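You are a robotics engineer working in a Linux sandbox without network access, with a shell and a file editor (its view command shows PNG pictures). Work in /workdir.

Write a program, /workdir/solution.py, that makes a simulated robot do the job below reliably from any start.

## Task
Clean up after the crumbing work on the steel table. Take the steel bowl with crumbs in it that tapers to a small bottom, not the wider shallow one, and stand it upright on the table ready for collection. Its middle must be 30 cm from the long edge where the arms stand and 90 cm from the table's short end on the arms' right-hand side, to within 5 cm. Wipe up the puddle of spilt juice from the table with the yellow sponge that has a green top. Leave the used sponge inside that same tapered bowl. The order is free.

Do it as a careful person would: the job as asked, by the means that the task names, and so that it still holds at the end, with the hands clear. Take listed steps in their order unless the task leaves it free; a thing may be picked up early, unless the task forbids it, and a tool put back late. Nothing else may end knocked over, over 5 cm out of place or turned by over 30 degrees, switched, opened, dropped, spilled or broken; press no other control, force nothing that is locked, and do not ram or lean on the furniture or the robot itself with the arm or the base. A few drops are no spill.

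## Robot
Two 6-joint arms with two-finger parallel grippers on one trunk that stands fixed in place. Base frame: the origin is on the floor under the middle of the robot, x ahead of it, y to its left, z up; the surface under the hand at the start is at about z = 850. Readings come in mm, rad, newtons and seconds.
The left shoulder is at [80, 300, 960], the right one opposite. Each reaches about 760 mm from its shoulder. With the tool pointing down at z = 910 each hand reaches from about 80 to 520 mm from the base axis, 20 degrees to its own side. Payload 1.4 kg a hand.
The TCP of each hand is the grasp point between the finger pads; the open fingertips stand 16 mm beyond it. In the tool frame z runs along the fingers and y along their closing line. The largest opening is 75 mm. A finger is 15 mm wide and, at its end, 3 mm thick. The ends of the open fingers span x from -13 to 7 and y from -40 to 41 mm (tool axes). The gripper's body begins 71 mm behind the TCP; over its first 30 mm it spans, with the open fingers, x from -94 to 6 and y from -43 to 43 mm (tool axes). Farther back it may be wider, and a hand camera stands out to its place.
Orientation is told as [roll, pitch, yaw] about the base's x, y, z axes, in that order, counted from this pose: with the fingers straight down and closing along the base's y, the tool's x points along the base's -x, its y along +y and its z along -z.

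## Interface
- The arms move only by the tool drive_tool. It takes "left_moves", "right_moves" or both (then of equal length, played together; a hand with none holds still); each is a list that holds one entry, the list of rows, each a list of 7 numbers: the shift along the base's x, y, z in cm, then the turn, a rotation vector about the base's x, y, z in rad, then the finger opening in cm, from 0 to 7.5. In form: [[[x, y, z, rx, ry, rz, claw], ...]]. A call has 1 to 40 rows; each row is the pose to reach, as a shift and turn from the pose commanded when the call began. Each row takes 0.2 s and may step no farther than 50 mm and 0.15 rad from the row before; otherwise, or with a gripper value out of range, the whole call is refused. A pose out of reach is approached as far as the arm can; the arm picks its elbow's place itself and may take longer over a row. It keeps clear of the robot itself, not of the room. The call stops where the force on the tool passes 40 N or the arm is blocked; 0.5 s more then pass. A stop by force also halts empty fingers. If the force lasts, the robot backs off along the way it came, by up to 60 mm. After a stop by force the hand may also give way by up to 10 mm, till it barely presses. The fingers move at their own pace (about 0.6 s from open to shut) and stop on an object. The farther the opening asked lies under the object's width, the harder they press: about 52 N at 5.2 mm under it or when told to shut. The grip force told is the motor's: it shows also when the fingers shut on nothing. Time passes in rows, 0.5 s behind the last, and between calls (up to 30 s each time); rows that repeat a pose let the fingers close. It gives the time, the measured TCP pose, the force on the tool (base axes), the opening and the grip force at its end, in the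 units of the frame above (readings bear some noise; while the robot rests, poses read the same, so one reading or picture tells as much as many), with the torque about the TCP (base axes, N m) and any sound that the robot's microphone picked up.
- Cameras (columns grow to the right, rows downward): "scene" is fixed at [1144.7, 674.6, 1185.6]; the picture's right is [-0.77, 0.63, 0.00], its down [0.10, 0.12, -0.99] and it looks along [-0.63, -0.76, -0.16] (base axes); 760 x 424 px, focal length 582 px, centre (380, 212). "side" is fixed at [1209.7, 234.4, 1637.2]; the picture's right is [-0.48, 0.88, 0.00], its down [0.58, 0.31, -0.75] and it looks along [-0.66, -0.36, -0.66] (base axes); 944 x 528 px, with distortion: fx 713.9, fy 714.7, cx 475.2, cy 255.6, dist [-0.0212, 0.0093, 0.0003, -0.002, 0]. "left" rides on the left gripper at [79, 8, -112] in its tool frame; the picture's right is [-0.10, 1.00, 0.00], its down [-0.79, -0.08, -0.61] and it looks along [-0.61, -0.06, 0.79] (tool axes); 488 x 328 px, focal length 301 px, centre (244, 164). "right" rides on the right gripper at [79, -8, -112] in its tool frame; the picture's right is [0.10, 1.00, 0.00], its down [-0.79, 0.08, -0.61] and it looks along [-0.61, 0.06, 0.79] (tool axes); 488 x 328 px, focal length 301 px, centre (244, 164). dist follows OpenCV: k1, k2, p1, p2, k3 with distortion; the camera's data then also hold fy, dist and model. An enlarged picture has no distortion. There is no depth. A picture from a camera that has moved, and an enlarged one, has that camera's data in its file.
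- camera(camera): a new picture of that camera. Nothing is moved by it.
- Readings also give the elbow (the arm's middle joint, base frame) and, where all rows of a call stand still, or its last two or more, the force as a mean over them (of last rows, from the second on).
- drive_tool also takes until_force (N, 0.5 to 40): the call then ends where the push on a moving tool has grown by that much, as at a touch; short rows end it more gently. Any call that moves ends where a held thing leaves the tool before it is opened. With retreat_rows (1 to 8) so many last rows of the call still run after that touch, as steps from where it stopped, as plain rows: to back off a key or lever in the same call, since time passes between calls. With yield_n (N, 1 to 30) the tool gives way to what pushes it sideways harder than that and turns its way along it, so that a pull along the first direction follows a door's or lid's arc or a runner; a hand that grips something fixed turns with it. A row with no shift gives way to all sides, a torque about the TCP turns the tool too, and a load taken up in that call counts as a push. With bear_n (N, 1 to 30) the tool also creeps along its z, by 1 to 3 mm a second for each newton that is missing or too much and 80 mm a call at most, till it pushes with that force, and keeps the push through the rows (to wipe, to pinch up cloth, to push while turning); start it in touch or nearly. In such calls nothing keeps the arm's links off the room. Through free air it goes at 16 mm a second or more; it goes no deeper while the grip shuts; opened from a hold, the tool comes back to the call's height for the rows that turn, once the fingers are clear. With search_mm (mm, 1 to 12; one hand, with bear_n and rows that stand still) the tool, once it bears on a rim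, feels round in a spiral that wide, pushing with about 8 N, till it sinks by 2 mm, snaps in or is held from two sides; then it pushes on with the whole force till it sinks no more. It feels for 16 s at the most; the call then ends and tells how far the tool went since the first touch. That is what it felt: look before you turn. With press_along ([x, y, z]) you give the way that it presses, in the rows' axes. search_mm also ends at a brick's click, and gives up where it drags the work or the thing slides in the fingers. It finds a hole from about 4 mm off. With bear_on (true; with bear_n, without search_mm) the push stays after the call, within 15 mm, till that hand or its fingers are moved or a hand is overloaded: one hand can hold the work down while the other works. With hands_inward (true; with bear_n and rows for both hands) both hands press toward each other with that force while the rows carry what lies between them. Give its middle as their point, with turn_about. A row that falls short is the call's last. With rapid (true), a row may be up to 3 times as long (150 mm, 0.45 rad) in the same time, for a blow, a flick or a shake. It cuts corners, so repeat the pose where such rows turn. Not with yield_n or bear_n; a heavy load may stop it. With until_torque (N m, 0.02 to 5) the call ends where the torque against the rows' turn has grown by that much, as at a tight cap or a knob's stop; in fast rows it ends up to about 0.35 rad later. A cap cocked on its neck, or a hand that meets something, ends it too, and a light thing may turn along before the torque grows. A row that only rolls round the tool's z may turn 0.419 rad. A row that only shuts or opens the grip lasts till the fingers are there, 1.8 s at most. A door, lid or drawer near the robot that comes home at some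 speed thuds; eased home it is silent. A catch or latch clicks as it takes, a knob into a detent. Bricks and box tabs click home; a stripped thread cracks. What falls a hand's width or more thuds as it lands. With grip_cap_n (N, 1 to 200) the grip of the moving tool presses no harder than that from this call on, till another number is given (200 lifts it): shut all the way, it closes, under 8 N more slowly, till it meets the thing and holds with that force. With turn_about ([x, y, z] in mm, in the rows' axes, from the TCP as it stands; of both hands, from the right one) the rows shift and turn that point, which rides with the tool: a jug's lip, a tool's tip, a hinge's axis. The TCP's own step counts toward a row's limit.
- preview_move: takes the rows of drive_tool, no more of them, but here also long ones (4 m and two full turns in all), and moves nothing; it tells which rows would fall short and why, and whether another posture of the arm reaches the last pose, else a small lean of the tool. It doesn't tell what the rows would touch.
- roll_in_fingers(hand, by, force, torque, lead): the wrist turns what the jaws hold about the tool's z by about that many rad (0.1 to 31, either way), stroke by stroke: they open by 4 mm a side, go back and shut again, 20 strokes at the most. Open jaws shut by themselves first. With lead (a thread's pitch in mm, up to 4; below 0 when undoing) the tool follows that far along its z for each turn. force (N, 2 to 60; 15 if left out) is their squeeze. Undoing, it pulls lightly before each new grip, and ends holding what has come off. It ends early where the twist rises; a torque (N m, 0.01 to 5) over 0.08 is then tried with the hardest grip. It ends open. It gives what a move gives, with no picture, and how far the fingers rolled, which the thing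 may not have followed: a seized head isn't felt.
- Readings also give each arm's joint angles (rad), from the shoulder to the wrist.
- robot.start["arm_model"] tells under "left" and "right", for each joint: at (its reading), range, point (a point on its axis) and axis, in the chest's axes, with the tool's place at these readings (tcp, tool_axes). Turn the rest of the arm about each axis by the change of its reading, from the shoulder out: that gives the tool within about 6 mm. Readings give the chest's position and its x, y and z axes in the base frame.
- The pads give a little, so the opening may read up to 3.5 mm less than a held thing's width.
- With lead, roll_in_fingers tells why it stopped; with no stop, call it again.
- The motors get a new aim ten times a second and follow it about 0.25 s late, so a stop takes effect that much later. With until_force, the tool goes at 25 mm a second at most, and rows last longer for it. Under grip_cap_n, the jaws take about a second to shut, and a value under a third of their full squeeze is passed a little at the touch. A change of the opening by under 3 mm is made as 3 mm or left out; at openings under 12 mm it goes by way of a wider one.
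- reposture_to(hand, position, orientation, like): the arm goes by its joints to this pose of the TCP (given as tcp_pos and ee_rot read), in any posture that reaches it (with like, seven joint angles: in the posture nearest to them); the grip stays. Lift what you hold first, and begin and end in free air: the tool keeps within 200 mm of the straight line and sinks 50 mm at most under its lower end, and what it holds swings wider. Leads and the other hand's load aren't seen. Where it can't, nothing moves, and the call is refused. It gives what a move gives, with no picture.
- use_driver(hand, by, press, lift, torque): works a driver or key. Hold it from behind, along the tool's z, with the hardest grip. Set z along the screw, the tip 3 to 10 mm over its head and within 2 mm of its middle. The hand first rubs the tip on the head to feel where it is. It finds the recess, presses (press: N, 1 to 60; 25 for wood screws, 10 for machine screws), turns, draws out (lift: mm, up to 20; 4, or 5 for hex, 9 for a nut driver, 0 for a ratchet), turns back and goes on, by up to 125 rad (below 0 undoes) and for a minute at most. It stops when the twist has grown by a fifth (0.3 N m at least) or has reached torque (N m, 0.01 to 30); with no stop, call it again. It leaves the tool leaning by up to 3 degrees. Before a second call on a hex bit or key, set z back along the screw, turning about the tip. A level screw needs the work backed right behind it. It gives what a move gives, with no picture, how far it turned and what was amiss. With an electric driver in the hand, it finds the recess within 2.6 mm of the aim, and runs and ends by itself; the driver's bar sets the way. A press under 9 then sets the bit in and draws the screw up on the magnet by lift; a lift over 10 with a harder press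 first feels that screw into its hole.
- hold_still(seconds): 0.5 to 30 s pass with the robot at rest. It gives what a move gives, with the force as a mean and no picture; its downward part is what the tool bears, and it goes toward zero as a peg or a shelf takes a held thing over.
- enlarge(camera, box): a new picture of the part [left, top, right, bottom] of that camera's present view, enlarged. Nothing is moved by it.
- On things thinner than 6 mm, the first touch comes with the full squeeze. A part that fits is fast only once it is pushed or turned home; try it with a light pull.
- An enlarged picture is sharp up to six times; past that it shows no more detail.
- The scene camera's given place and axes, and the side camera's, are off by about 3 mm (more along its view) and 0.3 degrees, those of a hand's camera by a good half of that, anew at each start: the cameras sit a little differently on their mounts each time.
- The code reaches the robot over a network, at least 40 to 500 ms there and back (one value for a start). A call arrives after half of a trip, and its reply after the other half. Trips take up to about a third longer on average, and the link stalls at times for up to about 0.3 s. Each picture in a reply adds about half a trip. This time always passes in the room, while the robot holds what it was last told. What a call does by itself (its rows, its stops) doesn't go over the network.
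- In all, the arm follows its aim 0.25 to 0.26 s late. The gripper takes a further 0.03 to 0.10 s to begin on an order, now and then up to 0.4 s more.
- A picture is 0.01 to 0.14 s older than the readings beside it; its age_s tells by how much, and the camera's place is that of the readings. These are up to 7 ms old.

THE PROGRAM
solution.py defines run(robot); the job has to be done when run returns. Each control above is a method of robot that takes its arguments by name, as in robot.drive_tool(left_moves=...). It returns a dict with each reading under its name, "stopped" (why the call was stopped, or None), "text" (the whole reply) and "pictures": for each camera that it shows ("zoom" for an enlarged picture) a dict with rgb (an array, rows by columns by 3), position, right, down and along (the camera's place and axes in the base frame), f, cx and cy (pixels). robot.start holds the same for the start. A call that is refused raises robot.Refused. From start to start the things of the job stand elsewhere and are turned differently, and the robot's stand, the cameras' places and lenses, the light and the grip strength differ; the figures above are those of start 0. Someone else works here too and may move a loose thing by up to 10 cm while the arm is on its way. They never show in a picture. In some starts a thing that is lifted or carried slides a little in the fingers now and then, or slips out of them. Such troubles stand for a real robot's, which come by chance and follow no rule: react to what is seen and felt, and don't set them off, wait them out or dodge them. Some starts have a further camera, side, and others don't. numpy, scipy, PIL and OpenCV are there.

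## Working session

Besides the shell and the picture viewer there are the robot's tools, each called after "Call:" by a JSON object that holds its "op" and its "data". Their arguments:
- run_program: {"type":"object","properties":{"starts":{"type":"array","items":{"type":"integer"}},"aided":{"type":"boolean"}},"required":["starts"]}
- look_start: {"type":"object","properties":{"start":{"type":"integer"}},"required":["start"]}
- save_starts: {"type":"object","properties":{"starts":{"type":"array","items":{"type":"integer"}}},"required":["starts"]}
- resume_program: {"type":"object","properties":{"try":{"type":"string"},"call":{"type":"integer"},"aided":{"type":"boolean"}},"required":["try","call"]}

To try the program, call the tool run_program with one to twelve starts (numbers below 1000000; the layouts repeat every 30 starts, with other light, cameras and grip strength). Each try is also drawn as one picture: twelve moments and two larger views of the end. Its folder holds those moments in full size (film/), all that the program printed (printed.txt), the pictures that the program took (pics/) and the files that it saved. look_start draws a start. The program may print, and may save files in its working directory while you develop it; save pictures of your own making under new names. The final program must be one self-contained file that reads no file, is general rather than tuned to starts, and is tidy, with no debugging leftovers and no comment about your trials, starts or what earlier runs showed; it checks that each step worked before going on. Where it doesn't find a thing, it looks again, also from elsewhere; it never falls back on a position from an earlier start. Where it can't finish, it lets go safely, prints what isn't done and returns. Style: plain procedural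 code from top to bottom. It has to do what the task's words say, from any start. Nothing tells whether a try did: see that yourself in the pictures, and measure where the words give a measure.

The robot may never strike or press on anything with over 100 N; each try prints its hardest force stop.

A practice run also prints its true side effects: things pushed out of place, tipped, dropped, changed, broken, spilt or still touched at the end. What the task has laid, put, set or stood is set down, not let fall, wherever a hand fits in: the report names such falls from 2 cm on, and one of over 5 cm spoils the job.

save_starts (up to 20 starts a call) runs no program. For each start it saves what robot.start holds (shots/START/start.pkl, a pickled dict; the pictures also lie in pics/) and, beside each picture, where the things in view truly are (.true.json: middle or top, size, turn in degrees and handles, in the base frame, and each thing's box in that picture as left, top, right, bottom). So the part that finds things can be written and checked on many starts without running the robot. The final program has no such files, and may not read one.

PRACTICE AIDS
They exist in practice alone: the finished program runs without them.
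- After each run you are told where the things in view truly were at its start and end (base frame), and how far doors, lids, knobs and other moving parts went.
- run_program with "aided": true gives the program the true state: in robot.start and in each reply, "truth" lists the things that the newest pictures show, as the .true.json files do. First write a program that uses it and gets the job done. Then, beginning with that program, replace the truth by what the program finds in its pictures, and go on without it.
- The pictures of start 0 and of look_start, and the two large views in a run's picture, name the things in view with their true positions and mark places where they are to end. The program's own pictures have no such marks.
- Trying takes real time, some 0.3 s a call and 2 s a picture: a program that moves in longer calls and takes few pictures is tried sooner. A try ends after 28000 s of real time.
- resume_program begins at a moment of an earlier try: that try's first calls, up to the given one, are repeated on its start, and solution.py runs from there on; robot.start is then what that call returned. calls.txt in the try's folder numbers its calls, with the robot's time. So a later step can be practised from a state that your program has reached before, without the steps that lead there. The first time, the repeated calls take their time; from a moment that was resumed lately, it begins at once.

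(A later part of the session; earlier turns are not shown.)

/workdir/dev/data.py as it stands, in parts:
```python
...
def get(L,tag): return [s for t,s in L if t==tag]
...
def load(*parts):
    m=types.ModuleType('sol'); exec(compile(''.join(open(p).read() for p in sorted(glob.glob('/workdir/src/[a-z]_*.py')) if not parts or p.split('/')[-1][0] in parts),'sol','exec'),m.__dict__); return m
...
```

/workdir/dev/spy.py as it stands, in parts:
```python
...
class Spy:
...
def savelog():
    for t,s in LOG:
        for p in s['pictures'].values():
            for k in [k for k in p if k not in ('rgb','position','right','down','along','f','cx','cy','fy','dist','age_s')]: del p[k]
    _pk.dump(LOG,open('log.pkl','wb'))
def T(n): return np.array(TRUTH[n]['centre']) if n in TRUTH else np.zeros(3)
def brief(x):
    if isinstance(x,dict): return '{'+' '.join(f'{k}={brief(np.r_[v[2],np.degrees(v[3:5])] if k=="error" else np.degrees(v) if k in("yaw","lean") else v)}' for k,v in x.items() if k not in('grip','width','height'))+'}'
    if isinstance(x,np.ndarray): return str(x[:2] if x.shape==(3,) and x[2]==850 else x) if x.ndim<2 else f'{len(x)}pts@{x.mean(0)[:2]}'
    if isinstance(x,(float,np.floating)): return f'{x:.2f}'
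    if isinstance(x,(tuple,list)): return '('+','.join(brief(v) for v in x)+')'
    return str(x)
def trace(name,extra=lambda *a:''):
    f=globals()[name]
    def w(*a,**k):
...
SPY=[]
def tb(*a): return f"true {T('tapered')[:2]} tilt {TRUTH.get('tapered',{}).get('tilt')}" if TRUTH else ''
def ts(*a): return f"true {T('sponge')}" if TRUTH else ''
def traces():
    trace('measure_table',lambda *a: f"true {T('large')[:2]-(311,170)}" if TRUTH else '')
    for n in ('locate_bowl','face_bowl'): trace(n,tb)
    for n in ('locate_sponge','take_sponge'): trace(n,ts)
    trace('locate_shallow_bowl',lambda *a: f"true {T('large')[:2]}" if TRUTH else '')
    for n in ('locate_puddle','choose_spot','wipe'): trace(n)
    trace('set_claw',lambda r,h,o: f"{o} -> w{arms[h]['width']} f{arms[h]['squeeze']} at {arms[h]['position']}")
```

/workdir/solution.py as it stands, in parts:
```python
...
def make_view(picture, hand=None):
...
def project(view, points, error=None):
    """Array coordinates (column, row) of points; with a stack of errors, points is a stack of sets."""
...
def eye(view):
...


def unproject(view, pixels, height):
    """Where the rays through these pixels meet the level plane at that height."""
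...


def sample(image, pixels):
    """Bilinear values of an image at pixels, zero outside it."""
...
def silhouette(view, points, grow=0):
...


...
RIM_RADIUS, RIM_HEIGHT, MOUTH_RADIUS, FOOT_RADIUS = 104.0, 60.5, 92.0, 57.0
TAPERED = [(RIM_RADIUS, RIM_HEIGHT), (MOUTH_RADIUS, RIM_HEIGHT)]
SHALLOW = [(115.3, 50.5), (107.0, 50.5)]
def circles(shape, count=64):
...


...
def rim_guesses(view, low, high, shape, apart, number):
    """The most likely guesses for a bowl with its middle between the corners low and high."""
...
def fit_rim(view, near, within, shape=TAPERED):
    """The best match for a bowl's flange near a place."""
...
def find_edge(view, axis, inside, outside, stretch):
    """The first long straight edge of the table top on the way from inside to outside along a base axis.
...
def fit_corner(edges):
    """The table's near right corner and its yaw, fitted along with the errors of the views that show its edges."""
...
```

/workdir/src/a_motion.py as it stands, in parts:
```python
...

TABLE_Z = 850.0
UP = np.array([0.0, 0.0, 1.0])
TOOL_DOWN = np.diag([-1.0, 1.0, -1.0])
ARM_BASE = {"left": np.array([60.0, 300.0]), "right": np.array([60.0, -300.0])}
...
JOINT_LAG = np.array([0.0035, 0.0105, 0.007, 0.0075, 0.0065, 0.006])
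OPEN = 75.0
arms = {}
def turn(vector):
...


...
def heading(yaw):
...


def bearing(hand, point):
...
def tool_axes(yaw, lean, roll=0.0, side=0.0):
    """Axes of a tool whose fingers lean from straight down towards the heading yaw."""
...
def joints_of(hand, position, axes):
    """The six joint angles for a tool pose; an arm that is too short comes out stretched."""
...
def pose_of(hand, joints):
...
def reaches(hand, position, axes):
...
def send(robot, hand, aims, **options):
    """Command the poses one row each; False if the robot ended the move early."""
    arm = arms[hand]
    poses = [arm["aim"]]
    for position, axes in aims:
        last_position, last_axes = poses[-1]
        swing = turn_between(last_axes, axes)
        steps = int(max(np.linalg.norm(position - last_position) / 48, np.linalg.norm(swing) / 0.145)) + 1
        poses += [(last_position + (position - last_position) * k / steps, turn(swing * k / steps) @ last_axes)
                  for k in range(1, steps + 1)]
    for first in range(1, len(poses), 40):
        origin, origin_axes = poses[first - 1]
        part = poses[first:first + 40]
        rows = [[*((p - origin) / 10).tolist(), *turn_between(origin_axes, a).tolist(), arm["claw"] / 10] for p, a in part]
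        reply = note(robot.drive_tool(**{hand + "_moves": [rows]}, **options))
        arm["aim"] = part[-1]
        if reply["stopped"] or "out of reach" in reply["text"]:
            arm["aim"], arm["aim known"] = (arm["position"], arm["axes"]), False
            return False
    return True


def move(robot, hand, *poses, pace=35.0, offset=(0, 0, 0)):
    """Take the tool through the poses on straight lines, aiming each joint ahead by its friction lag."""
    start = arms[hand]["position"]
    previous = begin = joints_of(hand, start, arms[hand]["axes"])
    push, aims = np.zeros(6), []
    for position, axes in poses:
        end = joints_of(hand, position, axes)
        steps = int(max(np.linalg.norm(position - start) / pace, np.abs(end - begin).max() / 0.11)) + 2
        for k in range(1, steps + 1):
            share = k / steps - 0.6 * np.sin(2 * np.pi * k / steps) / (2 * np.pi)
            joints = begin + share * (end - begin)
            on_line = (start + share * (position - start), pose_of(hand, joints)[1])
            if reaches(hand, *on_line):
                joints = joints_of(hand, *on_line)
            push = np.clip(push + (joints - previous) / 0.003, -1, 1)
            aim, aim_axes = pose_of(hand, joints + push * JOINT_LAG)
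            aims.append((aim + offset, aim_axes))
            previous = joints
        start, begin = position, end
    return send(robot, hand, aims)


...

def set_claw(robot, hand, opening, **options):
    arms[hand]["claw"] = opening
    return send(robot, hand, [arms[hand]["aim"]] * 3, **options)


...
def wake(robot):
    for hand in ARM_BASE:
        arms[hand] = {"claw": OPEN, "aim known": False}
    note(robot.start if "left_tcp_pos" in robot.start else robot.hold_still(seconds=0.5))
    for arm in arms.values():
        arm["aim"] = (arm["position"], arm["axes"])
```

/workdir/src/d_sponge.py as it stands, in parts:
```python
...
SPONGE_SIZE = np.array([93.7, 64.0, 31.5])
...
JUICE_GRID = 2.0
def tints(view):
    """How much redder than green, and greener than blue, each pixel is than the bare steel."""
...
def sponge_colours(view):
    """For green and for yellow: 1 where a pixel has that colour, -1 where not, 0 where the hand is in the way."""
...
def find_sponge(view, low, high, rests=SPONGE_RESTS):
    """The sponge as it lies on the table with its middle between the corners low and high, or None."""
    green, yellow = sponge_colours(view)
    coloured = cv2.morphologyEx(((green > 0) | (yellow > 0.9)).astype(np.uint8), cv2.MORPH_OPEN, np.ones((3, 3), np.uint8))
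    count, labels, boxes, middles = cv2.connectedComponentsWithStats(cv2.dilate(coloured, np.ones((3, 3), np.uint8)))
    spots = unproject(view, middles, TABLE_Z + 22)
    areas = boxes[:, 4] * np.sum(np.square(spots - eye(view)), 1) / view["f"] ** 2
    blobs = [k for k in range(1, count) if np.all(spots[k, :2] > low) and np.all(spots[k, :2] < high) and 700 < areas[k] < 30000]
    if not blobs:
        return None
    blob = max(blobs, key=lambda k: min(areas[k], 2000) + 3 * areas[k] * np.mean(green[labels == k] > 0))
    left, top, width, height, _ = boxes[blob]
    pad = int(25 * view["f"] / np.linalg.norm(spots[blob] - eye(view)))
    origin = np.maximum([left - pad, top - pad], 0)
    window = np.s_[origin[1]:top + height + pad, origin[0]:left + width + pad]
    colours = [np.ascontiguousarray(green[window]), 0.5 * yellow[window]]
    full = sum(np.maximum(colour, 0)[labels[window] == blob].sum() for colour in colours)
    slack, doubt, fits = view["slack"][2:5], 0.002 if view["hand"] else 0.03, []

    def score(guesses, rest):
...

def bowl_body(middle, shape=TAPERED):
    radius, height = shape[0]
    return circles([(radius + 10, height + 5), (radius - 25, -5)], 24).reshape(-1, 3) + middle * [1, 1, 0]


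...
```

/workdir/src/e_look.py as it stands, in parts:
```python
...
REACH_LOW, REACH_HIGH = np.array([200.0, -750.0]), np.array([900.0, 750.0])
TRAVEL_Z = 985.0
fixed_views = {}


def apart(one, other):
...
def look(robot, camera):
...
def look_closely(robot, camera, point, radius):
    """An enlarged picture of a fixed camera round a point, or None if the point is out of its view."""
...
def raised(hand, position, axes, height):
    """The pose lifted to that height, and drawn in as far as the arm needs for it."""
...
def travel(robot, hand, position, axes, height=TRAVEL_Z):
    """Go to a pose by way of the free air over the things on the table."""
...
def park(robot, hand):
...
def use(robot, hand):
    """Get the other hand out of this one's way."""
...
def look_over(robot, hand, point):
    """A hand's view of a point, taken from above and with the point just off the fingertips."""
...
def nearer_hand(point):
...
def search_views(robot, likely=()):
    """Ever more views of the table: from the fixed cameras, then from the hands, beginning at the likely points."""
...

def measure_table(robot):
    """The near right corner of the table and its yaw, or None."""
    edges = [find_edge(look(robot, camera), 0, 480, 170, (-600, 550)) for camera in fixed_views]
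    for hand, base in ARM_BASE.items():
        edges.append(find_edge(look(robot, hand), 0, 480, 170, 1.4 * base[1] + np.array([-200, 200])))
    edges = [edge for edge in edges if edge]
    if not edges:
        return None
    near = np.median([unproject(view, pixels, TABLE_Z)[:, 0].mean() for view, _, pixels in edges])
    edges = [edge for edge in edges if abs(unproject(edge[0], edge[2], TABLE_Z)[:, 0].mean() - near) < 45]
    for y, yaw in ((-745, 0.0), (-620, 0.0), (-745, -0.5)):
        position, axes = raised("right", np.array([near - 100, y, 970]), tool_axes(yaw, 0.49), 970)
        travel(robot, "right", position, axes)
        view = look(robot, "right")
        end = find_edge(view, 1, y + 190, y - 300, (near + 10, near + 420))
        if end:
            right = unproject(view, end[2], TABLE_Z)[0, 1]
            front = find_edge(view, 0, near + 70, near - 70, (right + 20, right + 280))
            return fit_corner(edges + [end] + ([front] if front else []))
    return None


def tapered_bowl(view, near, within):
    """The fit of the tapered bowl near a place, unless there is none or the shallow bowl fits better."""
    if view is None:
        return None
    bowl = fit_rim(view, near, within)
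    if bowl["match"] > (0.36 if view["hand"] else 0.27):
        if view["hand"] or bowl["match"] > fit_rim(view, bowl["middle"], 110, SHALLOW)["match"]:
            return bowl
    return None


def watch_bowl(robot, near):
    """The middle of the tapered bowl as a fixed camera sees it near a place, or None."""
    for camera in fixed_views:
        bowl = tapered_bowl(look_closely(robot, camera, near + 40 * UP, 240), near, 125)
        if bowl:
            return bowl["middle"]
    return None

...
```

View /workdir/view/a.png

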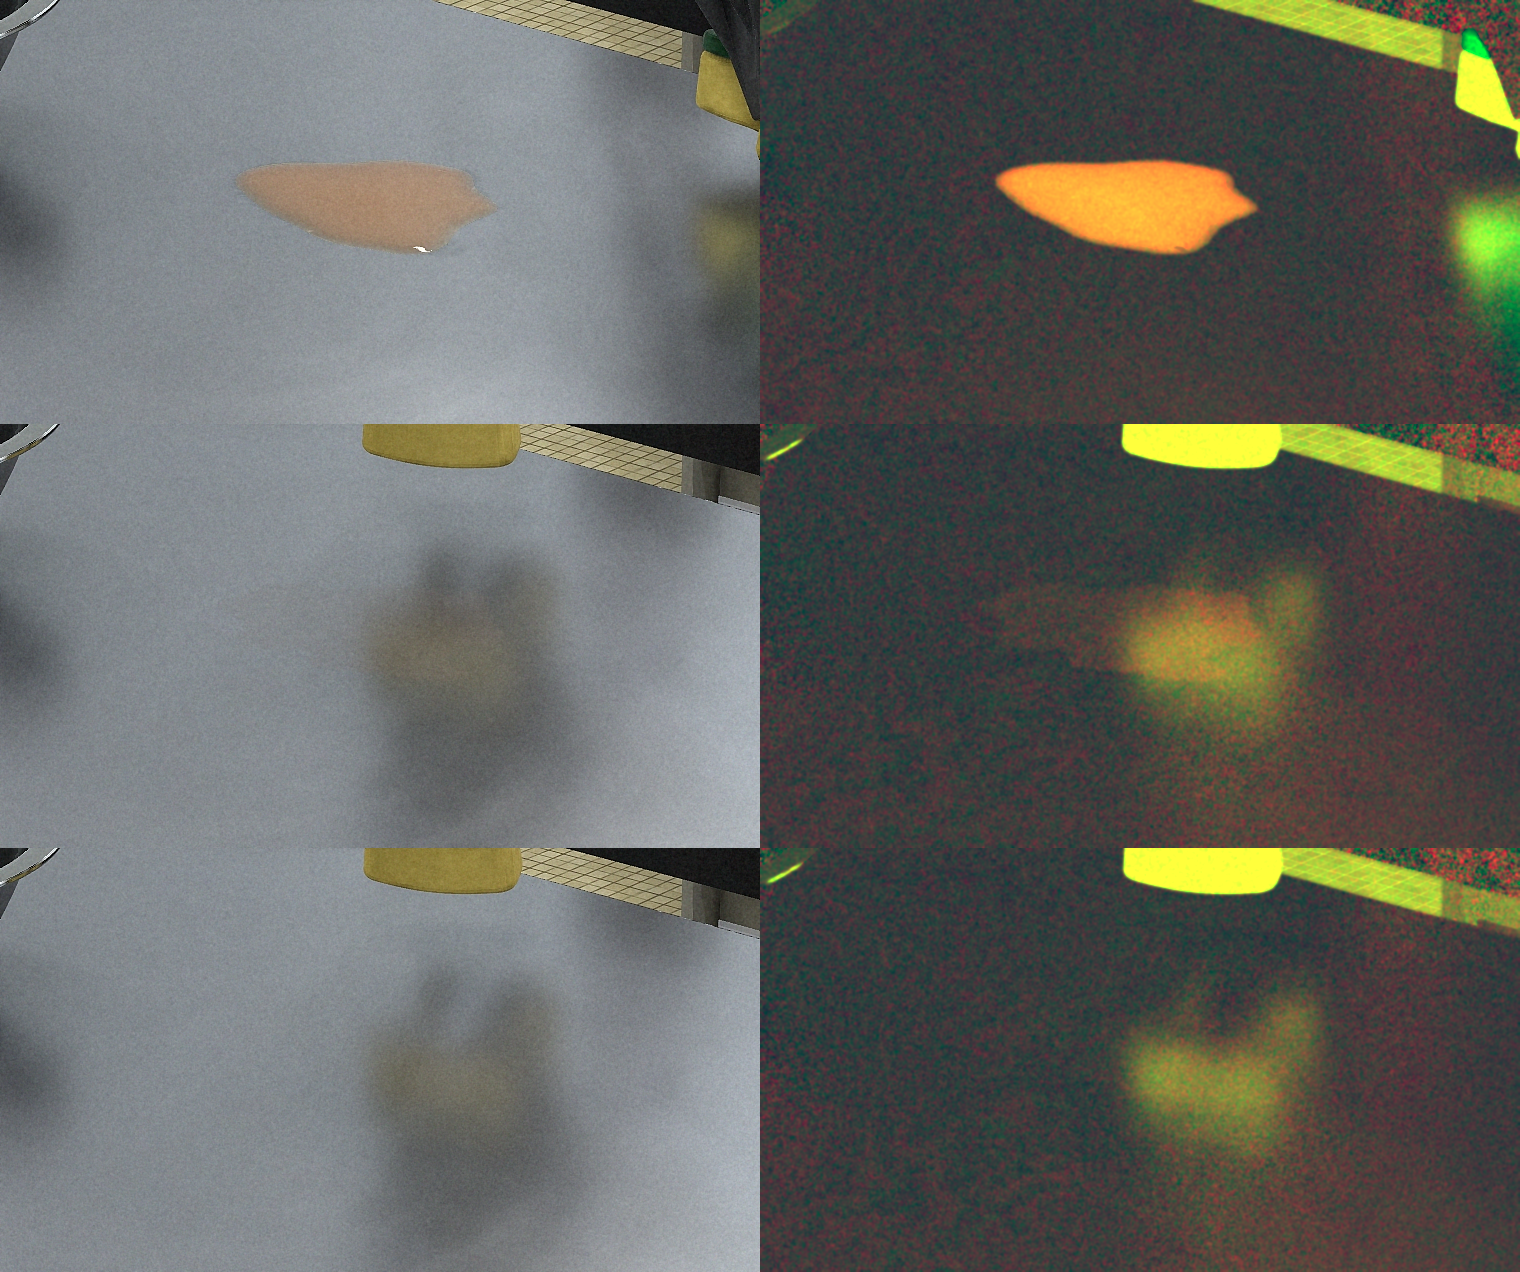

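```bash
cd /workdir && python - <<'E'
s=open('src/a_motion.py').read()
i=s.index('def move('); j=s.index('def set_claw')
s=s[:i]+'''def move(robot, hand, *poses, pace=35.0, sag=0.0):
    """Take the tool through the poses on straight lines; False if the robot ended the move early.

    Each joint is aimed ahead by its friction lag, and by the sag that a load gives it.
    """
    arm = arms[hand]
    start = arm["position"]
    path = [joints_of(hand, start, arm["axes"])]
    for position, axes in poses:
        begin, end = path[-1], joints_of(hand, position, axes)
        steps = int(max(np.linalg.norm(position - start) / pace, np.abs(end - begin).max() / 0.11)) + 2
        for k in range(1, steps + 1):
            share = k / steps - 0.6 * np.sin(2 * np.pi * k / steps) / (2 * np.pi)
            joints = begin + share * (end - begin)
            on_line = (start + share * (position - start), pose_of(hand, joints)[1])
            path.append(joints_of(hand, *on_line) if reaches(hand, *on_line) else joints)
        start = position
    push, aims = np.zeros(6), []
    for k in range(1, len(path)):
        push = np.clip(push + (path[k] - path[k - 1]) / 0.003, -1, 1)
        ahead = push * JOINT_LAG + arm["sag"] + (sag - arm["sag"]) * k / (len(path) - 1)
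        aims.append(pose_of(hand, path[k] + ahead))
    arm["sag"] = sag
    return send(robot, hand, aims)


'''+s[j:]
s=s.replace('''arm["aim"], arm["aim known"] = (arm["position"], arm["axes"]), False
            return False''','''arm.update({"aim": (arm["position"], arm["axes"]), "aim known": False, "sag": 0.0})
            return False''')
s=s.replace('{"claw": OPEN, "aim known": False}','{"claw": OPEN, "aim known": False, "sag": 0.0}')
open('src/a_motion.py','w').write(s)

s=open('src/d_sponge.py').read()
old=s[s.index('    blobs = [k for k in range(1, count)'):s.index('    left, top, width, height, _ = boxes[blob]')]
s=s.replace(old,'''    greens = areas * ndimage.mean(green > 0, labels, np.arange(count))
    greens[np.any(spots[:, :2] < low, 1) | np.any(spots[:, :2] > high, 1) | (areas < 700) | (areas > 60000)] = 0
    blob = 1 + np.argmax(np.append(greens[1:], 0))
    if blob == count or greens[blob] < 100:
        return None
''')
s=s[:s.index('def bowl_body')]+'''def sponge_in_bowl(view, bowl):
    """Whether the sponge shows within the bowl's rim without standing out over it."""
    view["error"] = bowl["error"]
    green, yellow = sponge_colours(view)
    coloured = ndimage.binary_opening((green > 0.5) | (yellow > 0.9), iterations=2)
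    rim = silhouette(view, circles(TAPERED)[0] + bowl["middle"] * [1, 1, 0])
    labels, _ = ndimage.label(coloured)
    sponge = np.isin(labels, labels[rim & coloured & (green > 0.5)])
    return (sponge & rim).sum() > max(0.015 * rim.sum(), 3 * (sponge & ~rim).sum())


def bowl_body(middle, shape=TAPERED):
    radius, height = shape[0]
    return circles([(radius + 10, height + 5), (radius - 25, -5)], 24).reshape(-1, 3) + middle * [1, 1, 0]


def find_juice(view, low, high, bowls):
    """A grid of table points between the corners low and high, which of them show juice and which can be seen at all."""
    red, warm = tints(view)
    green, yellow = sponge_colours(view)
    bare = view["free"] & ~ndimage.binary_dilation((green > 0.9) | (yellow > 0.9), iterations=3)
    for body in bowls:
        if np.all((body - eye(view)) @ view["along"] > 0):
            bare &= ~silhouette(view, body, 3)
    wet = bare & (red > 0.08) & (warm > 0.4 * red) & (warm < 1.8 * red) & (view["rgb"].max(2) > 50)
    wet = ndimage.binary_opening(wet, np.ones((2, 2)))
    grid = np.stack(np.meshgrid(*(np.arange(a, b, JUICE_GRID) for a, b in zip(low, high)), [TABLE_Z]), -1)[:, :, 0]
    pixels = project(view, grid)
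    return grid, sample(wet, pixels) > 0.5, sample(bare, pixels) > 0.5
'''
open('src/d_sponge.py','w').write(s)

s=open('src/e_look.py').read()
s=s.replace('fixed_views = {}\n','fixed_views = {}\nknown = {}\n')
s=s[:s.index('def measure_table')]+'''def measure_table(robot):
    """Find the table's near edge and its right end, and from them the goal for the bowl."""
    edges = [find_edge(look(robot, camera), 0, 480, 170, (-600, 550)) for camera in fixed_views]
    for hand, base in ARM_BASE.items():
        edges.append(find_edge(look(robot, hand), 0, 480, 170, 1.4 * base[1] + np.array([-200, 200])))
    edges = [edge for edge in edges if edge]
    if not edges:
        return
    places = [unproject(view, pixels, TABLE_Z)[:, 0].mean() for view, _, pixels in edges]
    near = known["edge"] = min(places, key=lambda place: np.abs(np.subtract(places, place)).sum())
    edges = [edge for edge, place in zip(edges, places) if abs(place - near) < 50]
    for y, yaw in ((-745, 0.0), (-620, 0.0), (-745, -0.5)):
        travel(robot, "right", *raised("right", np.array([near - 100, y, 970]), tool_axes(yaw, 0.49), 970))
        view = look(robot, "right")
        end = find_edge(view, 1, y + 190, y - 300, (near + 10, near + 420))
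        if end:
            right = unproject(view, end[2], TABLE_Z)[0, 1]
            front = find_edge(view, 0, near + 70, near - 70, (right + 20, right + 280))
            corner, yaw = fit_corner(edges + [end] + ([front] if front else []))
            known["goal"] = corner + turn([0, 0, yaw]) @ [GOAL_FROM_EDGE, GOAL_FROM_END, 0]
            return


def tapered_bowl(view, near, within):
    """The middle of the tapered bowl near a place; None if there is none, or if the shallow bowl fits better."""
    if view:
        bowl = fit_rim(view, near, within)
        if bowl["match"] > (0.38 if view["hand"] else 0.27):
            if bowl["match"] > fit_rim(view, bowl["middle"], 60 if view["hand"] else 110, SHALLOW)["match"]:
                return bowl["middle"]
    return None


def watch_bowl(robot):
    """The middle of the tapered bowl as a fixed camera sees it near its last known place, or None."""
    for camera in fixed_views:
        middle = tapered_bowl(look_closely(robot, camera, known["bowl"] + 40 * UP, 240), known["bowl"], 125)
        if middle is not None:
            return middle
    return None


def locate_bowl(robot):
    """Search the table for the tapered bowl; False if it is nowhere to be seen."""
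    for camera, view in search_views(robot, [known["bowl"]] if "bowl" in known else []):
        if camera in arms:
            sights = [(view, unproject(view, [view["cx"], view["cy"] - 40], TABLE_Z + RIM_HEIGHT)[0], 150)]
        else:
            fits = [fit_rim(view, guess, 50) for guess in rim_guesses(view, REACH_LOW, REACH_HIGH, TAPERED, 130, 4)]
            spots = [fit["middle"] for fit in sorted(fits, key=lambda fit: -fit["match"])[:3]]
            sights = ((look_closely(robot, camera, spot + 40 * UP, 170), spot, 50) for spot in spots)
        for sight in sights:
            middle = tapered_bowl(*sight)
            if middle is not None:
                known["bowl"] = middle
                return True
    return False


def locate_shallow_bowl():
    """Note the shallow bowl, to keep off it, if the fixed cameras' last pictures show it."""
    fits = []
    for view in fixed_views.values():
        view = dict(view, edges={}, free=~silhouette(view, bowl_body(known["bowl"]), 3))
        fits += [fit_rim(view, guess, 50, SHALLOW) for guess in rim_guesses(view, REACH_LOW, REACH_HIGH, SHALLOW, 100, 4)]
    best = max(fits, key=lambda fit: fit["match"])
    if best["match"] > 0.24:
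        known["shallow"] = best["middle"]


def bowl_bodies():
    return [bowl_body(known[name], shape) for name, shape in (("bowl", TAPERED), ("shallow", SHALLOW)) if name in known]


def locate_sponge(robot):
    """Search the table for the sponge; False if it is nowhere to be seen."""
    for camera, view in search_views(robot, [known["sponge"]["middle"]] if "sponge" in known else []):
        sponge = find_sponge(view, (known["edge"] - 40, REACH_LOW[1]), REACH_HIGH)
        if sponge and camera in fixed_views:
            view = look_closely(robot, camera, sponge["middle"] + 15 * UP, 170)
            sponge = view and find_sponge(view, sponge["middle"][:2] - 80, sponge["middle"][:2] + 80)
        if sponge:
            known["sponge"] = sponge
            return True
    return False


def largest_puddle(view):
    grid, wet, _ = find_juice(view, (known["edge"] + 35, -600), (800, 600), bowl_bodies())
    labels, count = ndimage.label(ndimage.binary_dilation(wet, iterations=3))
    points = grid[wet & (labels == np.argmax(np.bincount(labels[wet], minlength=1)))]
    return points if len(points) * JUICE_GRID**2 > 250 else None


def locate_puddle(robot):
    """Search for the puddle, also on the side of the bowl that the fixed cameras can't see, and note its points."""
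    hand = nearer_hand(known["bowl"])
    for _, view in search_views(robot, [known["bowl"] - 130 * heading(bearing(hand, known["bowl"]))]):
        glimpse = largest_puddle(view)
        if glimpse is not None:
            points = largest_puddle(look_over(robot, nearer_hand(glimpse.mean(0)), glimpse.mean(0)))
            if points is not None:
                known["puddle"] = known["juice"] = points
                return


def inspect_table(robot, hand):
    """Look at where the puddle was, and note what is still wet or out of sight."""
    puddle = known["puddle"]
    view = look_over(robot, hand, puddle.mean(0))
    low, high = np.maximum(puddle.min(0)[:2] - 50, (known["edge"] + 35, -999)), puddle.max(0)[:2] + 50
    grid, wet, _ = find_juice(view, low, high, bowl_bodies())
    known["juice"] = grid[wet] if wet.sum() * JUICE_GRID**2 > 40 else grid[:0, 0]
'''
open('src/e_look.py','w').write(s)
s=open('src/a_motion.py').read()
s=s.replace('TABLE_Z = 850.0\n','GOAL_FROM_EDGE, GOAL_FROM_END = 300.0, 900.0\nTABLE_Z = 850.0\n')
open('src/a_motion.py','w').write(s)
E
cat > src/f_work.py <<'E'


# Carrying the bowl

BOWL_LEANS = np.radians([48, 54, 60])
BOWL_GRIP_RADIUS, BOWL_GRIP_HEIGHT = 87.0, 51.0
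BOWL_CLAW, BOWL_LIFT = 50.0, 18.0


def as_read(position, axes, error):
    """The pose to command so that a hand with that error truly takes the given one."""
    return position - error[:3], turn(-error[3:]) @ axes


def bowl_grip(hand, middle, lean):
    """The pose with one finger inside the bowl's near wall and one outside it."""
    yaw = bearing(hand, middle)
    axes = tool_axes(yaw, lean, np.pi / 2 if hand == "right" else -np.pi / 2)
    return middle - BOWL_GRIP_RADIUS * heading(yaw) + BOWL_GRIP_HEIGHT * UP + 10 * axes[:, 0], axes


def holds_bowl_at(hand, middle, lean, margin):
    position, axes = bowl_grip(hand, middle, lean)
    return all(reaches(hand, position + shift, axes) for shift in (0, 30 * UP + margin * heading(bearing(hand, middle))))


def bowl_lean(hand, middle):
    """The least lean at which the hand reaches the bowl, or None."""
    return next((lean for lean in BOWL_LEANS if holds_bowl_at(hand, middle, lean, 0)), None)


def backed_off(position, axes, rise):
    """The pose drawn back along the fingers till it lies that much higher."""
    return position + rise * axes[:, 2] / axes[2, 2], axes


def face_bowl(robot, hand):
    """Bring the open hand up to the bowl and look at it afresh. Gives the hand camera's fit of it, or None."""
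    use(robot, hand)
    arms[hand]["claw"] = BOWL_CLAW
    for _ in range(4):
        expected = known["bowl"]
        lean = bowl_lean(hand, expected)
        if lean is None:
            break
        travel(robot, hand, *backed_off(*bowl_grip(hand, expected, lean), 57), height=965)
        watched = watch_bowl(robot)
        if watched is not None and apart(watched, expected) > 25:
            known["bowl"] = watched
            continue
        view = look(robot, hand)
        bowl = fit_rim(view, expected if watched is None else watched, 38)
        if bowl["match"] > 0.3:
            known["bowl"] = bowl["middle"] if watched is None else (bowl["middle"] + watched) / 2
            known["stowed"] = sponge_in_bowl(view, bowl)
            return dict(bowl, lean=lean, watched=watched)
        if not locate_bowl(robot):
            break
    return None


def bear_along(robot, hand, poses):
    """Carry a load through the poses, learning on the way how far it makes the joints sag."""
    arm = arms[hand]
    sag = 0.0
    for position, axes in poses:
        for _ in range(4):
            if not move(robot, hand, (position, axes), pace=22, sag=sag) or arm["width"] < 2:
                return False
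            short = joints_of(hand, position, axes) - joints_of(hand, arm["position"], arm["axes"])
            sag = np.clip(sag + short * [0, 0.9, 0.9, 0.9, 0.9, 0.9], -0.1, 0.1)
            if arm["position"][2] > position[2] - 6:
                break
    return True


def carry_bowl(robot, hand, bowl, target):
    """Take the bowl that the hand faces by its wall, carry it just over the table and set it down at the target."""
    arm = arms[hand]
    start = bowl["middle"]
    position, axes = as_read(*bowl_grip(hand, start, bowl["lean"]), bowl["error"])
    if move(robot, hand, backed_off(position, axes, 33), (position, axes), pace=12):
        set_claw(robot, hand, 0.0)
    if arm["claw"] == 0 and 2 < arm["width"] < 22:
        way = []
        for middle in np.linspace(start, start + target - known["bowl"], int(apart(target, start) / 130) + 2):
            swing = turn([0, 0, bearing(hand, middle) - bearing(hand, start)])
            way.append((middle + swing @ (position - start), swing @ axes))
        if bear_along(robot, hand, [(position + BOWL_LIFT * UP, axes) for position, axes in way]):
            move(robot, hand, way[-1], pace=4)
        known["bowl"] = np.append(arm["position"][:2], TABLE_Z) + BOWL_GRIP_RADIUS * heading(bearing(hand, arm["position"]))
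    set_claw(robot, hand, BOWL_CLAW)
    move(robot, hand, backed_off(arm["position"], arm["axes"], 57), pace=15)


def bring_bowl(robot, hand, target, within):
    """Get the bowl to the target, changing hands if need be. Gives the last fit of it there, or None."""
    for _ in range(8):
        way = np.linspace(known["bowl"], target, 41)
        stops = {each: [way[0], *(stop for stop in way if holds_bowl_at(each, stop, BOWL_LEANS[0], 20))][-1]
                 for each in arms if bowl_lean(each, known["bowl"]) is not None}
        if not stops:
            break
        if apart(known["bowl"], target) > within or hand not in stops:
            hand = min(stops, key=lambda each: apart(stops[each], target) - 5 * (each == hand))
        bowl = face_bowl(robot, hand)
        if bowl and apart(known["bowl"], target) < within:
            return bowl
        if bowl and apart(known["bowl"], stops[hand]) > 10:
            carry_bowl(robot, hand, bowl, stops[hand])
    return None


# Handling the sponge

WIPE_LEAN = np.radians(35)
SPONGE_SQUEEZE, WIPE_PRESS, WIPE_PASSES = 12.0, 10.0, 3


def sponge_grip(sponge, middle, yaw, lean):
    """The pose with the fingers on the long sides of the sponge, were it to lie there with that heading."""
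    return middle + (15 + 0.3 * sponge["height"]) * UP - 8 * heading(yaw), tool_axes(yaw, lean)


def holds_sponge_at(hand, sponge, middle, yaw, lean, margin):
    position, axes = sponge_grip(sponge, middle, yaw, lean)
    out = margin * heading(bearing(hand, middle))
    return all(reaches(hand, position + shift, axes) for shift in (out + 40 * UP, -out, 75 * UP - 40 * heading(yaw)))


def sponge_yaw(hand, sponge, lean, margin):
    """A heading along the sponge at which the hand reaches it with that lean and stays off the bowl, or None."""
    middle = sponge["middle"]
    for yaw in sorted(sponge["yaw"] + np.array([0, np.pi]), key=lambda yaw: -np.cos(yaw - bearing(hand, middle))):
        clear = apart(middle, known["bowl"]) < 60 or apart(middle - 130 * heading(yaw), known["bowl"]) > 125
        if clear and holds_sponge_at(hand, sponge, middle, yaw, lean, margin):
            return yaw
    return None


def let_go(robot, hand):
    set_claw(robot, hand, OPEN, grip_cap_n=200)
    move(robot, hand, raised(hand, arms[hand]["position"], arms[hand]["axes"], TABLE_Z + 105), pace=15)


def take_sponge(robot, hand, yaw, lean):
    """Steer the fingers round the sponge by the hand camera and grip it; False if that failed."""
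    use(robot, hand)
    arm, sponge = arms[hand], known["sponge"]
    arm["claw"] = OPEN
    position, axes = sponge_grip(sponge, sponge["middle"], yaw, lean)
    rise = 75
    travel(robot, hand, position + (rise + 0.7 * (sponge["height"] - SPONGE_SIZE[2])) * UP - 40 * heading(yaw), axes)
    for _ in range(9):
        sponge = find_sponge(look(robot, hand), sponge["middle"][:2] - 130, sponge["middle"][:2] + 130)
        if not sponge:
            return False
        yaw += (sponge["yaw"] - yaw + np.pi / 2) % np.pi - np.pi / 2
        known["sponge"] = sponge = dict(sponge, yaw=yaw)
        if not holds_sponge_at(hand, sponge, sponge["middle"], yaw, lean, -5):
            return False
        position, axes = as_read(*sponge_grip(sponge, sponge["middle"], yaw, lean), sponge["error"])
        along, across, _ = (position - arm["position"]) @ turn([0, 0, yaw])
        if rise == 32 and abs(across) < 2 and abs(along) < 8:
            break
        rise = 32 if rise < 75 and np.hypot(along, across) < 12 else 45
        move(robot, hand, (position + (rise + 0.7 * (sponge["height"] - SPONGE_SIZE[2])) * UP, axes), pace=12)
    else:
        return False
    if move(robot, hand, (position, axes), pace=6):
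        set_claw(robot, hand, 0.0, grip_cap_n=SPONGE_SQUEEZE)
        if 0.4 * sponge["width"] < arm["width"] < sponge["width"] + 4:
            sponge["grip"] = (arm["position"] - sponge["middle"], arm["axes"], yaw)
            return True
    let_go(robot, hand)
    return False


def sponge_pose(middle, yaw):
    """The pose that puts the held sponge on the table with that middle and heading."""
    offset, axes, taken_at = known["sponge"]["grip"]
    swing = turn([0, 0, yaw - taken_at])
    return middle + swing @ offset, swing @ axes


def move_sponge(robot, hand, *poses, pace):
    """Move the hand that holds the sponge, and keep track of the sponge; False if it is no longer held."""
    held = move(robot, hand, *poses, pace=pace) and arms[hand]["width"] > 0.3 * known["sponge"]["width"]
    known["sponge"]["middle"] = np.append(arms[hand]["position"][:2], TABLE_Z)
    return held


def set_sponge_at(robot, hand, middle, yaw):
    """Lift the held sponge, over the rim if the bowl is near its way, and lower it at that place."""
    arm = arms[hand]
    near_bowl = apart(np.linspace(known["sponge"]["middle"], middle, 20), known["bowl"]).min() < RIM_RADIUS + 70
    position, axes = sponge_pose(middle, yaw)
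    height = position[2] + (RIM_HEIGHT + 24 if near_bowl else 18)
    above = [raised(hand, arm["position"], arm["axes"], height), raised(hand, position, axes, height)]
    known["sponge"]["yaw"] = yaw
    return move_sponge(robot, hand, *above, pace=25) and move_sponge(robot, hand, (position, axes), pace=8)


def hand_over(robot, hand):
    """Have either hand lay the sponge so that this one can take it for wiping."""
    sponge = known["sponge"]
    shifts = [np.array([x, y, 0]) for x in range(-240, 241, 30) for y in range(-240, 241, 30)]
    spots = [spot for spot in sponge["middle"] + sorted(shifts, key=np.linalg.norm)
             if spot[0] > known["edge"] + 65 and apart(spot, known["bowl"]) > 220 and np.all(apart(spot, known["juice"]) > 65)]
    for lean in np.radians([35, 20, 5, 50, -10]):
        for helper in arms:
            yaw = sponge_yaw(helper, sponge, lean, 15)
            for spot in spots if yaw is not None else []:
                for turned in bearing(hand, spot) + np.radians([0, 20, -20, 180, 200, 160, 220, 140]):
                    if (holds_sponge_at(helper, sponge, spot, turned, lean, 20)
                            and sponge_yaw(hand, dict(sponge, middle=spot, yaw=turned), WIPE_LEAN, 40) is not None):
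                        if take_sponge(robot, helper, yaw, lean):
                            set_sponge_at(robot, helper, spot, turned)
                            let_go(robot, helper)
                        return


def wipe(robot, hand):
    """Rub the held sponge over the juice in overlapping lanes; False if that was cut short."""
    yaw = bearing(hand, known["juice"].mean(0))
    frame = turn([0, 0, yaw])
    low, high = (known["juice"] @ frame).min(0), (known["juice"] @ frame).max(0)
    width = known["sponge"]["width"]
    inset = np.minimum([5, width / 2 - 22, 0], (high - low) / 2 - [20, 8, 0])
    low, high = low + inset, high - inset
    lanes = np.linspace(low[1], high[1], int((high[1] - low[1]) / (0.45 * width)) + 2)
    ends = [low[0], high[0]]
    stops = [frame @ [along, lane, TABLE_Z] for k, lane in enumerate(lanes) for along in ends[::-1 if k % 2 else 1]]
    if not set_sponge_at(robot, hand, stops[0], yaw):
        return False
    for _ in range(WIPE_PASSES):
        if not move_sponge(robot, hand, *[sponge_pose(stop - WIPE_PRESS * UP, yaw) for stop in stops], pace=14):
            return False
        stops.reverse()
    return True


# The job

def room_at(hand, spots):
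    """By how much a bowl at these spots would be farther off than it has to be for wiping and for taking the sponge."""
    keep_off = [(known["shallow"][None], 225)] if "shallow" in known else []
    if apart(known["sponge"]["middle"], known["bowl"]) > 60:
        keep_off.append((known["sponge"]["middle"][None], 200))
    if len(known["puddle"]):
        points = known["puddle"][::9]
        behind = -heading(bearing(hand, points.mean(0)))
        keep_off += [(points + distance * behind, 165) for distance in (0, 60, 120, 180)]
    room = [apart(spots[:, None], points).min(1) - distance for points, distance in keep_off]
    return np.min([np.full(len(spots), 45), *room], 0)


def choose_spot(hand):
    """Where the bowl is to wait: near where it stands, out of the way, and where the hand can put the sponge in it."""
    spots = np.array([(x, y, TABLE_Z) for x in np.arange(known["edge"] + 120, 750, 10) for y in range(-550, 551, 10)])
    spots = np.vstack([known["bowl"], spots])
    merit = room_at(hand, spots) - 0.08 * apart(spots, known["bowl"])
    merit[0] += 40
    for spot in spots[np.argsort(-merit)]:
        margin = 10 if apart(spot, known["bowl"]) == 0 else 30
        if (holds_bowl_at(hand, spot, BOWL_LEANS[0], 20)
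                and holds_sponge_at(hand, known["sponge"], spot + 45 * UP, bearing(hand, spot), WIPE_LEAN, margin)):
            return spot
    return known["bowl"]


def stow_sponge(robot, hand, bowl):
    """Lay the held sponge on the bottom of the bowl, following the bowl if it has been moved since its fit."""
    watched = watch_bowl(robot)
    middle = bowl["middle"]
    if watched is not None and bowl["watched"] is not None and apart(watched, bowl["watched"]) > 10:
        middle, known["bowl"] = middle + watched - bowl["watched"], watched
    yaw = bearing(hand, middle)
    if holds_sponge_at(hand, known["sponge"], middle + 45 * UP, yaw, WIPE_LEAN, -5):
        set_sponge_at(robot, hand, middle, yaw)


def wipe_and_stow(robot, hand):
    """One go at the work with the sponge: make room, take it, wipe, lay it in the bowl and look at the outcome."""
    bowl = bring_bowl(robot, hand, choose_spot(hand), 25)
    if not bowl:
        return
    yaw = sponge_yaw(hand, known["sponge"], WIPE_LEAN, 15)
    if yaw is None:
        hand_over(robot, hand)
        yaw = sponge_yaw(hand, known["sponge"], WIPE_LEAN, 15)
    if yaw is None or not take_sponge(robot, hand, yaw, WIPE_LEAN):
        return
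    wiped = len(known["juice"]) > 0 and wipe(robot, hand)
    if wiped or len(known["juice"]) == 0:
        stow_sponge(robot, hand, bowl)
    let_go(robot, hand)
    if wiped:
        inspect_table(robot, hand)
    face_bowl(robot, hand)


def clean_up(robot):
    for hand in arms:
        park(robot, hand)
    measure_table(robot)
    park(robot, "right")
    if "edge" not in known or not locate_bowl(robot):
        return
    locate_shallow_bowl()
    locate_puddle(robot)
    hand = nearer_hand(known["puddle"].mean(0) if len(known["puddle"]) else known["bowl"])
    for _ in range(9):
        if len(known["juice"]) or not known["stowed"]:
            if not known["stowed"] and not locate_sponge(robot):
                break
            wipe_and_stow(robot, hand)
        elif "goal" not in known or (bring_bowl(robot, hand, known["goal"], 20) and known["stowed"]):
            return
    if "goal" in known:
        bring_bowl(robot, hand, known["goal"], 20)


def run(robot):
    wake(robot)
    fixed_views.clear()
    fixed_views.update({name: make_view(picture) for name, picture in robot.start["pictures"].items() if name not in arms})
    known.clear()
    known.update(puddle=np.zeros((0, 3)), juice=np.zeros((0, 3)), stowed=False)
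    try:
        clean_up(robot)
    except robot.Refused as refusal:
        print("The robot refused a call:", refusal)
    for hand in arms:
        if arms[hand]["claw"] == 0:
            let_go(robot, hand)
        park(robot, hand)
    placed = "bowl" in known and "goal" in known
    if placed:
        watched = watch_bowl(robot)
        placed = apart(known["bowl"] if watched is None else (known["bowl"] + watched) / 2, known["goal"]) < 35
    undone = [what for what, done in (("wiping up the puddle", len(known["puddle"]) > 0 and len(known["juice"]) == 0),
                                      ("leaving the sponge in the bowl", known["stowed"]),
                                      ("standing the bowl in its place", placed)) if not done]
    print("Not done: " + ", ".join(undone) if undone else "The job is done.")
E
python - <<'E'
s=open('/workdir/dev/spy.py').read()
s=s[:s.index('def traces')]+'''def kb(*n): return ' '.join(f'{k}={brief(known.get(k))}' for k in n)
def traces():
    trace('measure_table',lambda *a: kb('edge','goal')+(f" true {T('large')[:2]-(311,170)+(300,900)}" if TRUTH else ''))
    for n in ('locate_bowl','face_bowl'): trace(n,lambda *a: kb('bowl','stowed')+' '+tb())
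    for n in ('locate_sponge','take_sponge'): trace(n,lambda *a: kb('sponge')+' '+ts())
    trace('locate_shallow_bowl',lambda *a: kb('shallow')+(f" true {T('large')[:2]}" if TRUTH else ''))
    for n in ('locate_puddle','inspect_table'): trace(n,lambda *a: kb('juice') if len(known['juice']) else 'dry')
    for n in ('choose_spot','wipe','hand_over','set_sponge_at'): trace(n)
    trace('bear_along',lambda r,h,p: f"miss {arms[h]['position']-p[-1][0]} sag {np.degrees(arms[h]['sag'])} w{arms[h]['width']}")
_run=run
def run(robot):
    import io,contextlib
    robot=Spy(robot,HIDE); SPY.append(robot); traces(); t0=_tm.process_time(); out=io.StringIO()
    try:
        with contextlib.redirect_stdout(out): _run(robot)
    finally:
        savelog(); open('trace.txt','w').write(out.getvalue())
        print(out.getvalue().split('\\n')[-2],f'cpu {_tm.process_time()-t0:.0f}s stops',out.getvalue().count('   !'))
'''
open('/workdir/dev/spy.py','w').write(s)
E
cat > dev/build.sh <<'E'
#!/bin/bash
cd /workdir; (cat src/[a-z]_*.py dev/spy.py; echo "HIDE=${1:-True}"; [ -n "$2" ] && cat $2) > solution.py; python -c "import solution"
E
chmod +x dev/build.sh; dev/build.sh True
cat > dev/t_plan.py <<'E'
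import sys; sys.path.insert(0,'dev')
from data import *
m=load()
for lean in m.BOWL_LEANS: print(np.degrees(lean),[max(r for r in range(400,900,2) if m.holds_bowl_at('right',np.array([60.+r,-300,850]),lean,mg)) for mg in (0,20)],min(r for r in range(200,900,2) if m.holds_bowl_at('right',np.array([60.+r,-300,850]),lean,0)))
rng=np.random.default_rng(0); m.arms.update(left={},right={})
got=[]
m.take_sponge=lambda r,h,yaw,lean: got.append((h,round(np.degrees(yaw)),round(np.degrees(lean)))) or True
m.set_sponge_at=lambda r,h,s,t: got.append((s[:2],round(np.degrees(t))))
m.let_go=lambda *a:0
for k in range(60):
    E=rng.choice([280,330,380]); R=rng.choice([-700,-750,-800]); P=lambda x,y: np.array([E+x,R+y,850.])
    pud=np.array([P(197+x,652+y) for x in range(-44,45,2) for y in range(-50,51,2) if (x/44)**2+(y/50)**2<1])
    sp=dict(middle=P(rng.uniform(35,140),rng.uniform(600,960)),yaw=rng.uniform(0,6.3),width=64,height=31.5)
    m.known.update(edge=E,bowl=P(335,572),shallow=P(311,170),puddle=pud,juice=pud,sponge=sp); t0=time.time()
    s=m.choose_spot('right'); room=m.room_at('right',s[None])[0]; m.known['bowl']=s; got.clear()
    y=m.sponge_yaw('right',sp,m.WIPE_LEAN,15)
    if y is None: m.hand_over(None,'right')
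    print(E,R,'spot',s[:2]-(E,R),round(room),'sponge',sp['middle'][:2],round(np.degrees(sp['yaw'])%180),'direct' if y is not None else got or 'NONE',round(time.time()-t0,1))
E
python dev/t_plan.py
```

```text
48.00000000000001 [776, 756] 408
54.0 [796, 776] 438
59.99999999999999 [814, 794] 462
380 -750 spot [120. 350.] 37 sponge [ 443.3 -135.2] 6 direct 0.1
280 -800 spot [330. 440.] 40 sponge [410.8  18.4] 83 direct 0.1
330 -750 spot [270. 420.] 28 sponge [463.2 143.7] 1 [('left', 1, 35), (array([433.2, 113.7]), 48)] 0.1
330 -800 spot [120. 360.] 41 sponge [368.5  62.7] 63 direct 0.1
280 -800 spot [330. 440.] 40 sponge [371.9 -92.1] 153 direct 0.1
330 -700 spot [270. 420.] 28 sponge [378.  141.4] 54 direct 0.1
280 -750 spot [330. 440.] 40 sponge [355.3 209. ] 174 [('left', 354, 35), (array([355.3, 179. ]), 58)] 0.1
330 -800 spot [120. 360.] 41 sponge [433.3  47.8] 140 [('left', 320, 35), (array([433.3,  47.8]), 43)] 0.1
380 -700 spot [220. 400.] 22 sponge [490.8  89.1] 112 [('left', 292, 35), (array([460.8,  89.1]), 44)] 0.1
330 -750 spot [270. 420.] 28 sponge [458.4 186.3] 129 [('left', 309, 35), (array([428.4, 126.3]), 49)] 0.1
380 -750 spot [120. 350.] 37 sponge [448.8  63.9] 122 [('left', 302, 35), (array([448.8,  63.9]), 43)] 0.1
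380 -750 spot [120. 350.] 37 sponge [508.5 -68.2] 45 direct 0.1
280 -700 spot [330. 440.] 40 sponge [402.4 183.4] 86 [('left', 266, 35), (array([372.4, 153.4]), 55)] 0.2
380 -800 spot [120. 360.] 44 sponge [421.1 -79. ] 54 direct 0.1
380 -750 spot [120. 350.] 37 sponge [498.6 -67. ] 19 direct 0.1
330 -750 spot [270. 420.] 28 sponge [ 385.8 -117.3] 29 direct 0.1
380 -700 spot [220. 400.] 22 sponge [485.6 -28.2] 160 direct 0.1
280 -750 spot [330. 440.] 40 sponge [326.1  76.5] 155 [('left', 335, 35), (array([356.1,  76.5]), 52)] 0.1
330 -750 spot [270. 420.] 28 sponge [465.2  30. ] 153 [('left', 333, 35), (array([465.2,  30. ]), 39)] 0.1
380 -750 spot [120. 350.] 37 sponge [519.5 191.6] 166 [('left', 346, 35), (array([459.5, 101.6]), 45)] 0.1
380 -800 spot [120. 360.] 44 sponge [467.2  -9.4] 104 direct 0.1
280 -750 spot [330. 440.] 40 sponge [392.1 106. ] 156 [('left', 336, 35), (array([392.1, 106. ]), 51)] 0.1
280 -700 spot [330. 440.] 40 sponge [391.5 233.9] 169 [('left', 349, 35), (array([361.5, 173.9]), 58)] 0.2
380 -700 spot [220. 400.] 22 sponge [505.7 253.2] 166 [('left', 346, 35), (array([445.7, 103.2]), 46)] 0.2
330 -700 spot [270. 420.] 28 sponge [467.1 220.4] 117 [('left', 297, 35), (array([407.1, 130.4]), 51)] 0.2
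280 -750 spot [330. 440.] 40 sponge [339.4 138.7] 153 [('left', 333, 35), (array([369.4, 138.7]), 55)] 0.1
380 -700 spot [220. 400.] 22 sponge [471.6  59.4] 156 [('left', 336, 35), (array([471.6,  59.4]), 41)] 0.1
380 -700 spot [220. 400.] 22 sponge [491.9 121.2] 10 [('left', 10, 35), (array([461.9,  91.2]), 44)] 0.1
380 -800 spot [120. 360.] 44 sponge [416.7  72.9] 5 direct 0.1
380 -800 spot [120. 360.] 44 sponge [421.9 102.9] 24 direct 0.1
330 -750 spot [270. 420.] 28 sponge [410.2 197.8] 23 [('left', 383, 35), (array([410.2, 137.8]), 51)] 0.1
380 -700 spot [220. 400.] 22 sponge [440.4 219.7] 82 [('left', 262, 35), (array([470.4,  69.7]), 42)] 0.2
280 -700 spot [330. 440.] 40 sponge [345.3 111. ] 20 direct 0.1
380 -800 spot [120. 360.] 44 sponge [473.8 -96.2] 149 direct 0.1
330 -800 spot [120. 360.] 41 sponge [430.8 145.3] 133 [('left', 313, 35), (array([400.8, 145.3]), 53)] 0.1
280 -750 spot [330. 440.] 40 sponge [377.4 155.4] 53 direct 0.1
380 -750 spot [120. 350.] 37 sponge [ 510.5 -134.5] 117 [('left', 297, 50), (array([ 450.5, -104.5]), 7)] 0.1
380 -750 spot [120. 350.] 37 sponge [ 502.1 -146.4] 132 direct 0.1
280 -700 spot [330. 440.] 40 sponge [383.5  -1.4] 74 direct 0.1
330 -800 spot [120. 360.] 41 sponge [378.3 111.3] 21 direct 0.1
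330 -750 spot [270. 420.] 28 sponge [410.1  26. ] 172 direct 0.1
380 -800 spot [120. 360.] 44 sponge [ 447.4 -102.9] 132 direct 0.1
330 -800 spot [120. 360.] 41 sponge [418.6 -76.1] 179 direct 0.1
380 -700 spot [220. 400.] 22 sponge [434.2 216.8] 113 [('left', 293, 35), (array([464.2,  96.8]), 44)] 0.1
280 -800 spot [330. 440.] 40 sponge [415.6 133.3] 90 direct 0.1
330 -800 spot [120. 360.] 41 sponge [ 391.  -149.2] 62 direct 0.1
280 -800 spot [330. 440.] 40 sponge [332.5 -57.6] 149 direct 0.1
330 -750 spot [270. 420.] 28 sponge [425.7 -80.1] 10 direct 0.1
380 -750 spot [120. 350.] 37 sponge [424.3 203.5] 26 [('left', 386, 35), (array([454.3,  83.5]), 44)] 0.1
330 -700 spot [270. 420.] 28 sponge [446.1 252.2] 33 [('left', 393, 35), (array([416.1, 132.2]), 51)] 0.2
380 -700 spot [220. 400.] 22 sponge [434.7 142.1] 70 direct 0.1
330 -750 spot [270. 420.] 28 sponge [428.2 196.5] 26 [('left', 26, 35), (array([398.2, 136.5]), 52)] 0.2
330 -750 spot [270. 420.] 28 sponge [443.1 -86.2] 140 direct 0.1
380 -700 spot [220. 400.] 22 sponge [491.2 -68.4] 143 direct 0.1
380 -800 spot [120. 360.] 44 sponge [464.6 128.5] 96 [('left', 276, 35), (array([464.6,  68.5]), 42)] 0.1
380 -800 spot [120. 360.] 44 sponge [ 428.4 -173.5] 25 direct 0.1
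280 -800 spot [330. 440.] 40 sponge [381.6 -21.2] 59 direct 0.1
280 -800 spot [330. 440.] 40 sponge [348.4  55.9] 166 direct 0.1
380 -750 spot [120. 350.] 37 sponge [ 497.9 -116.6] 29 direct 0.1
280 -700 spot [330. 440.] 40 sponge [399.9  76. ] 177 direct 0.1
```

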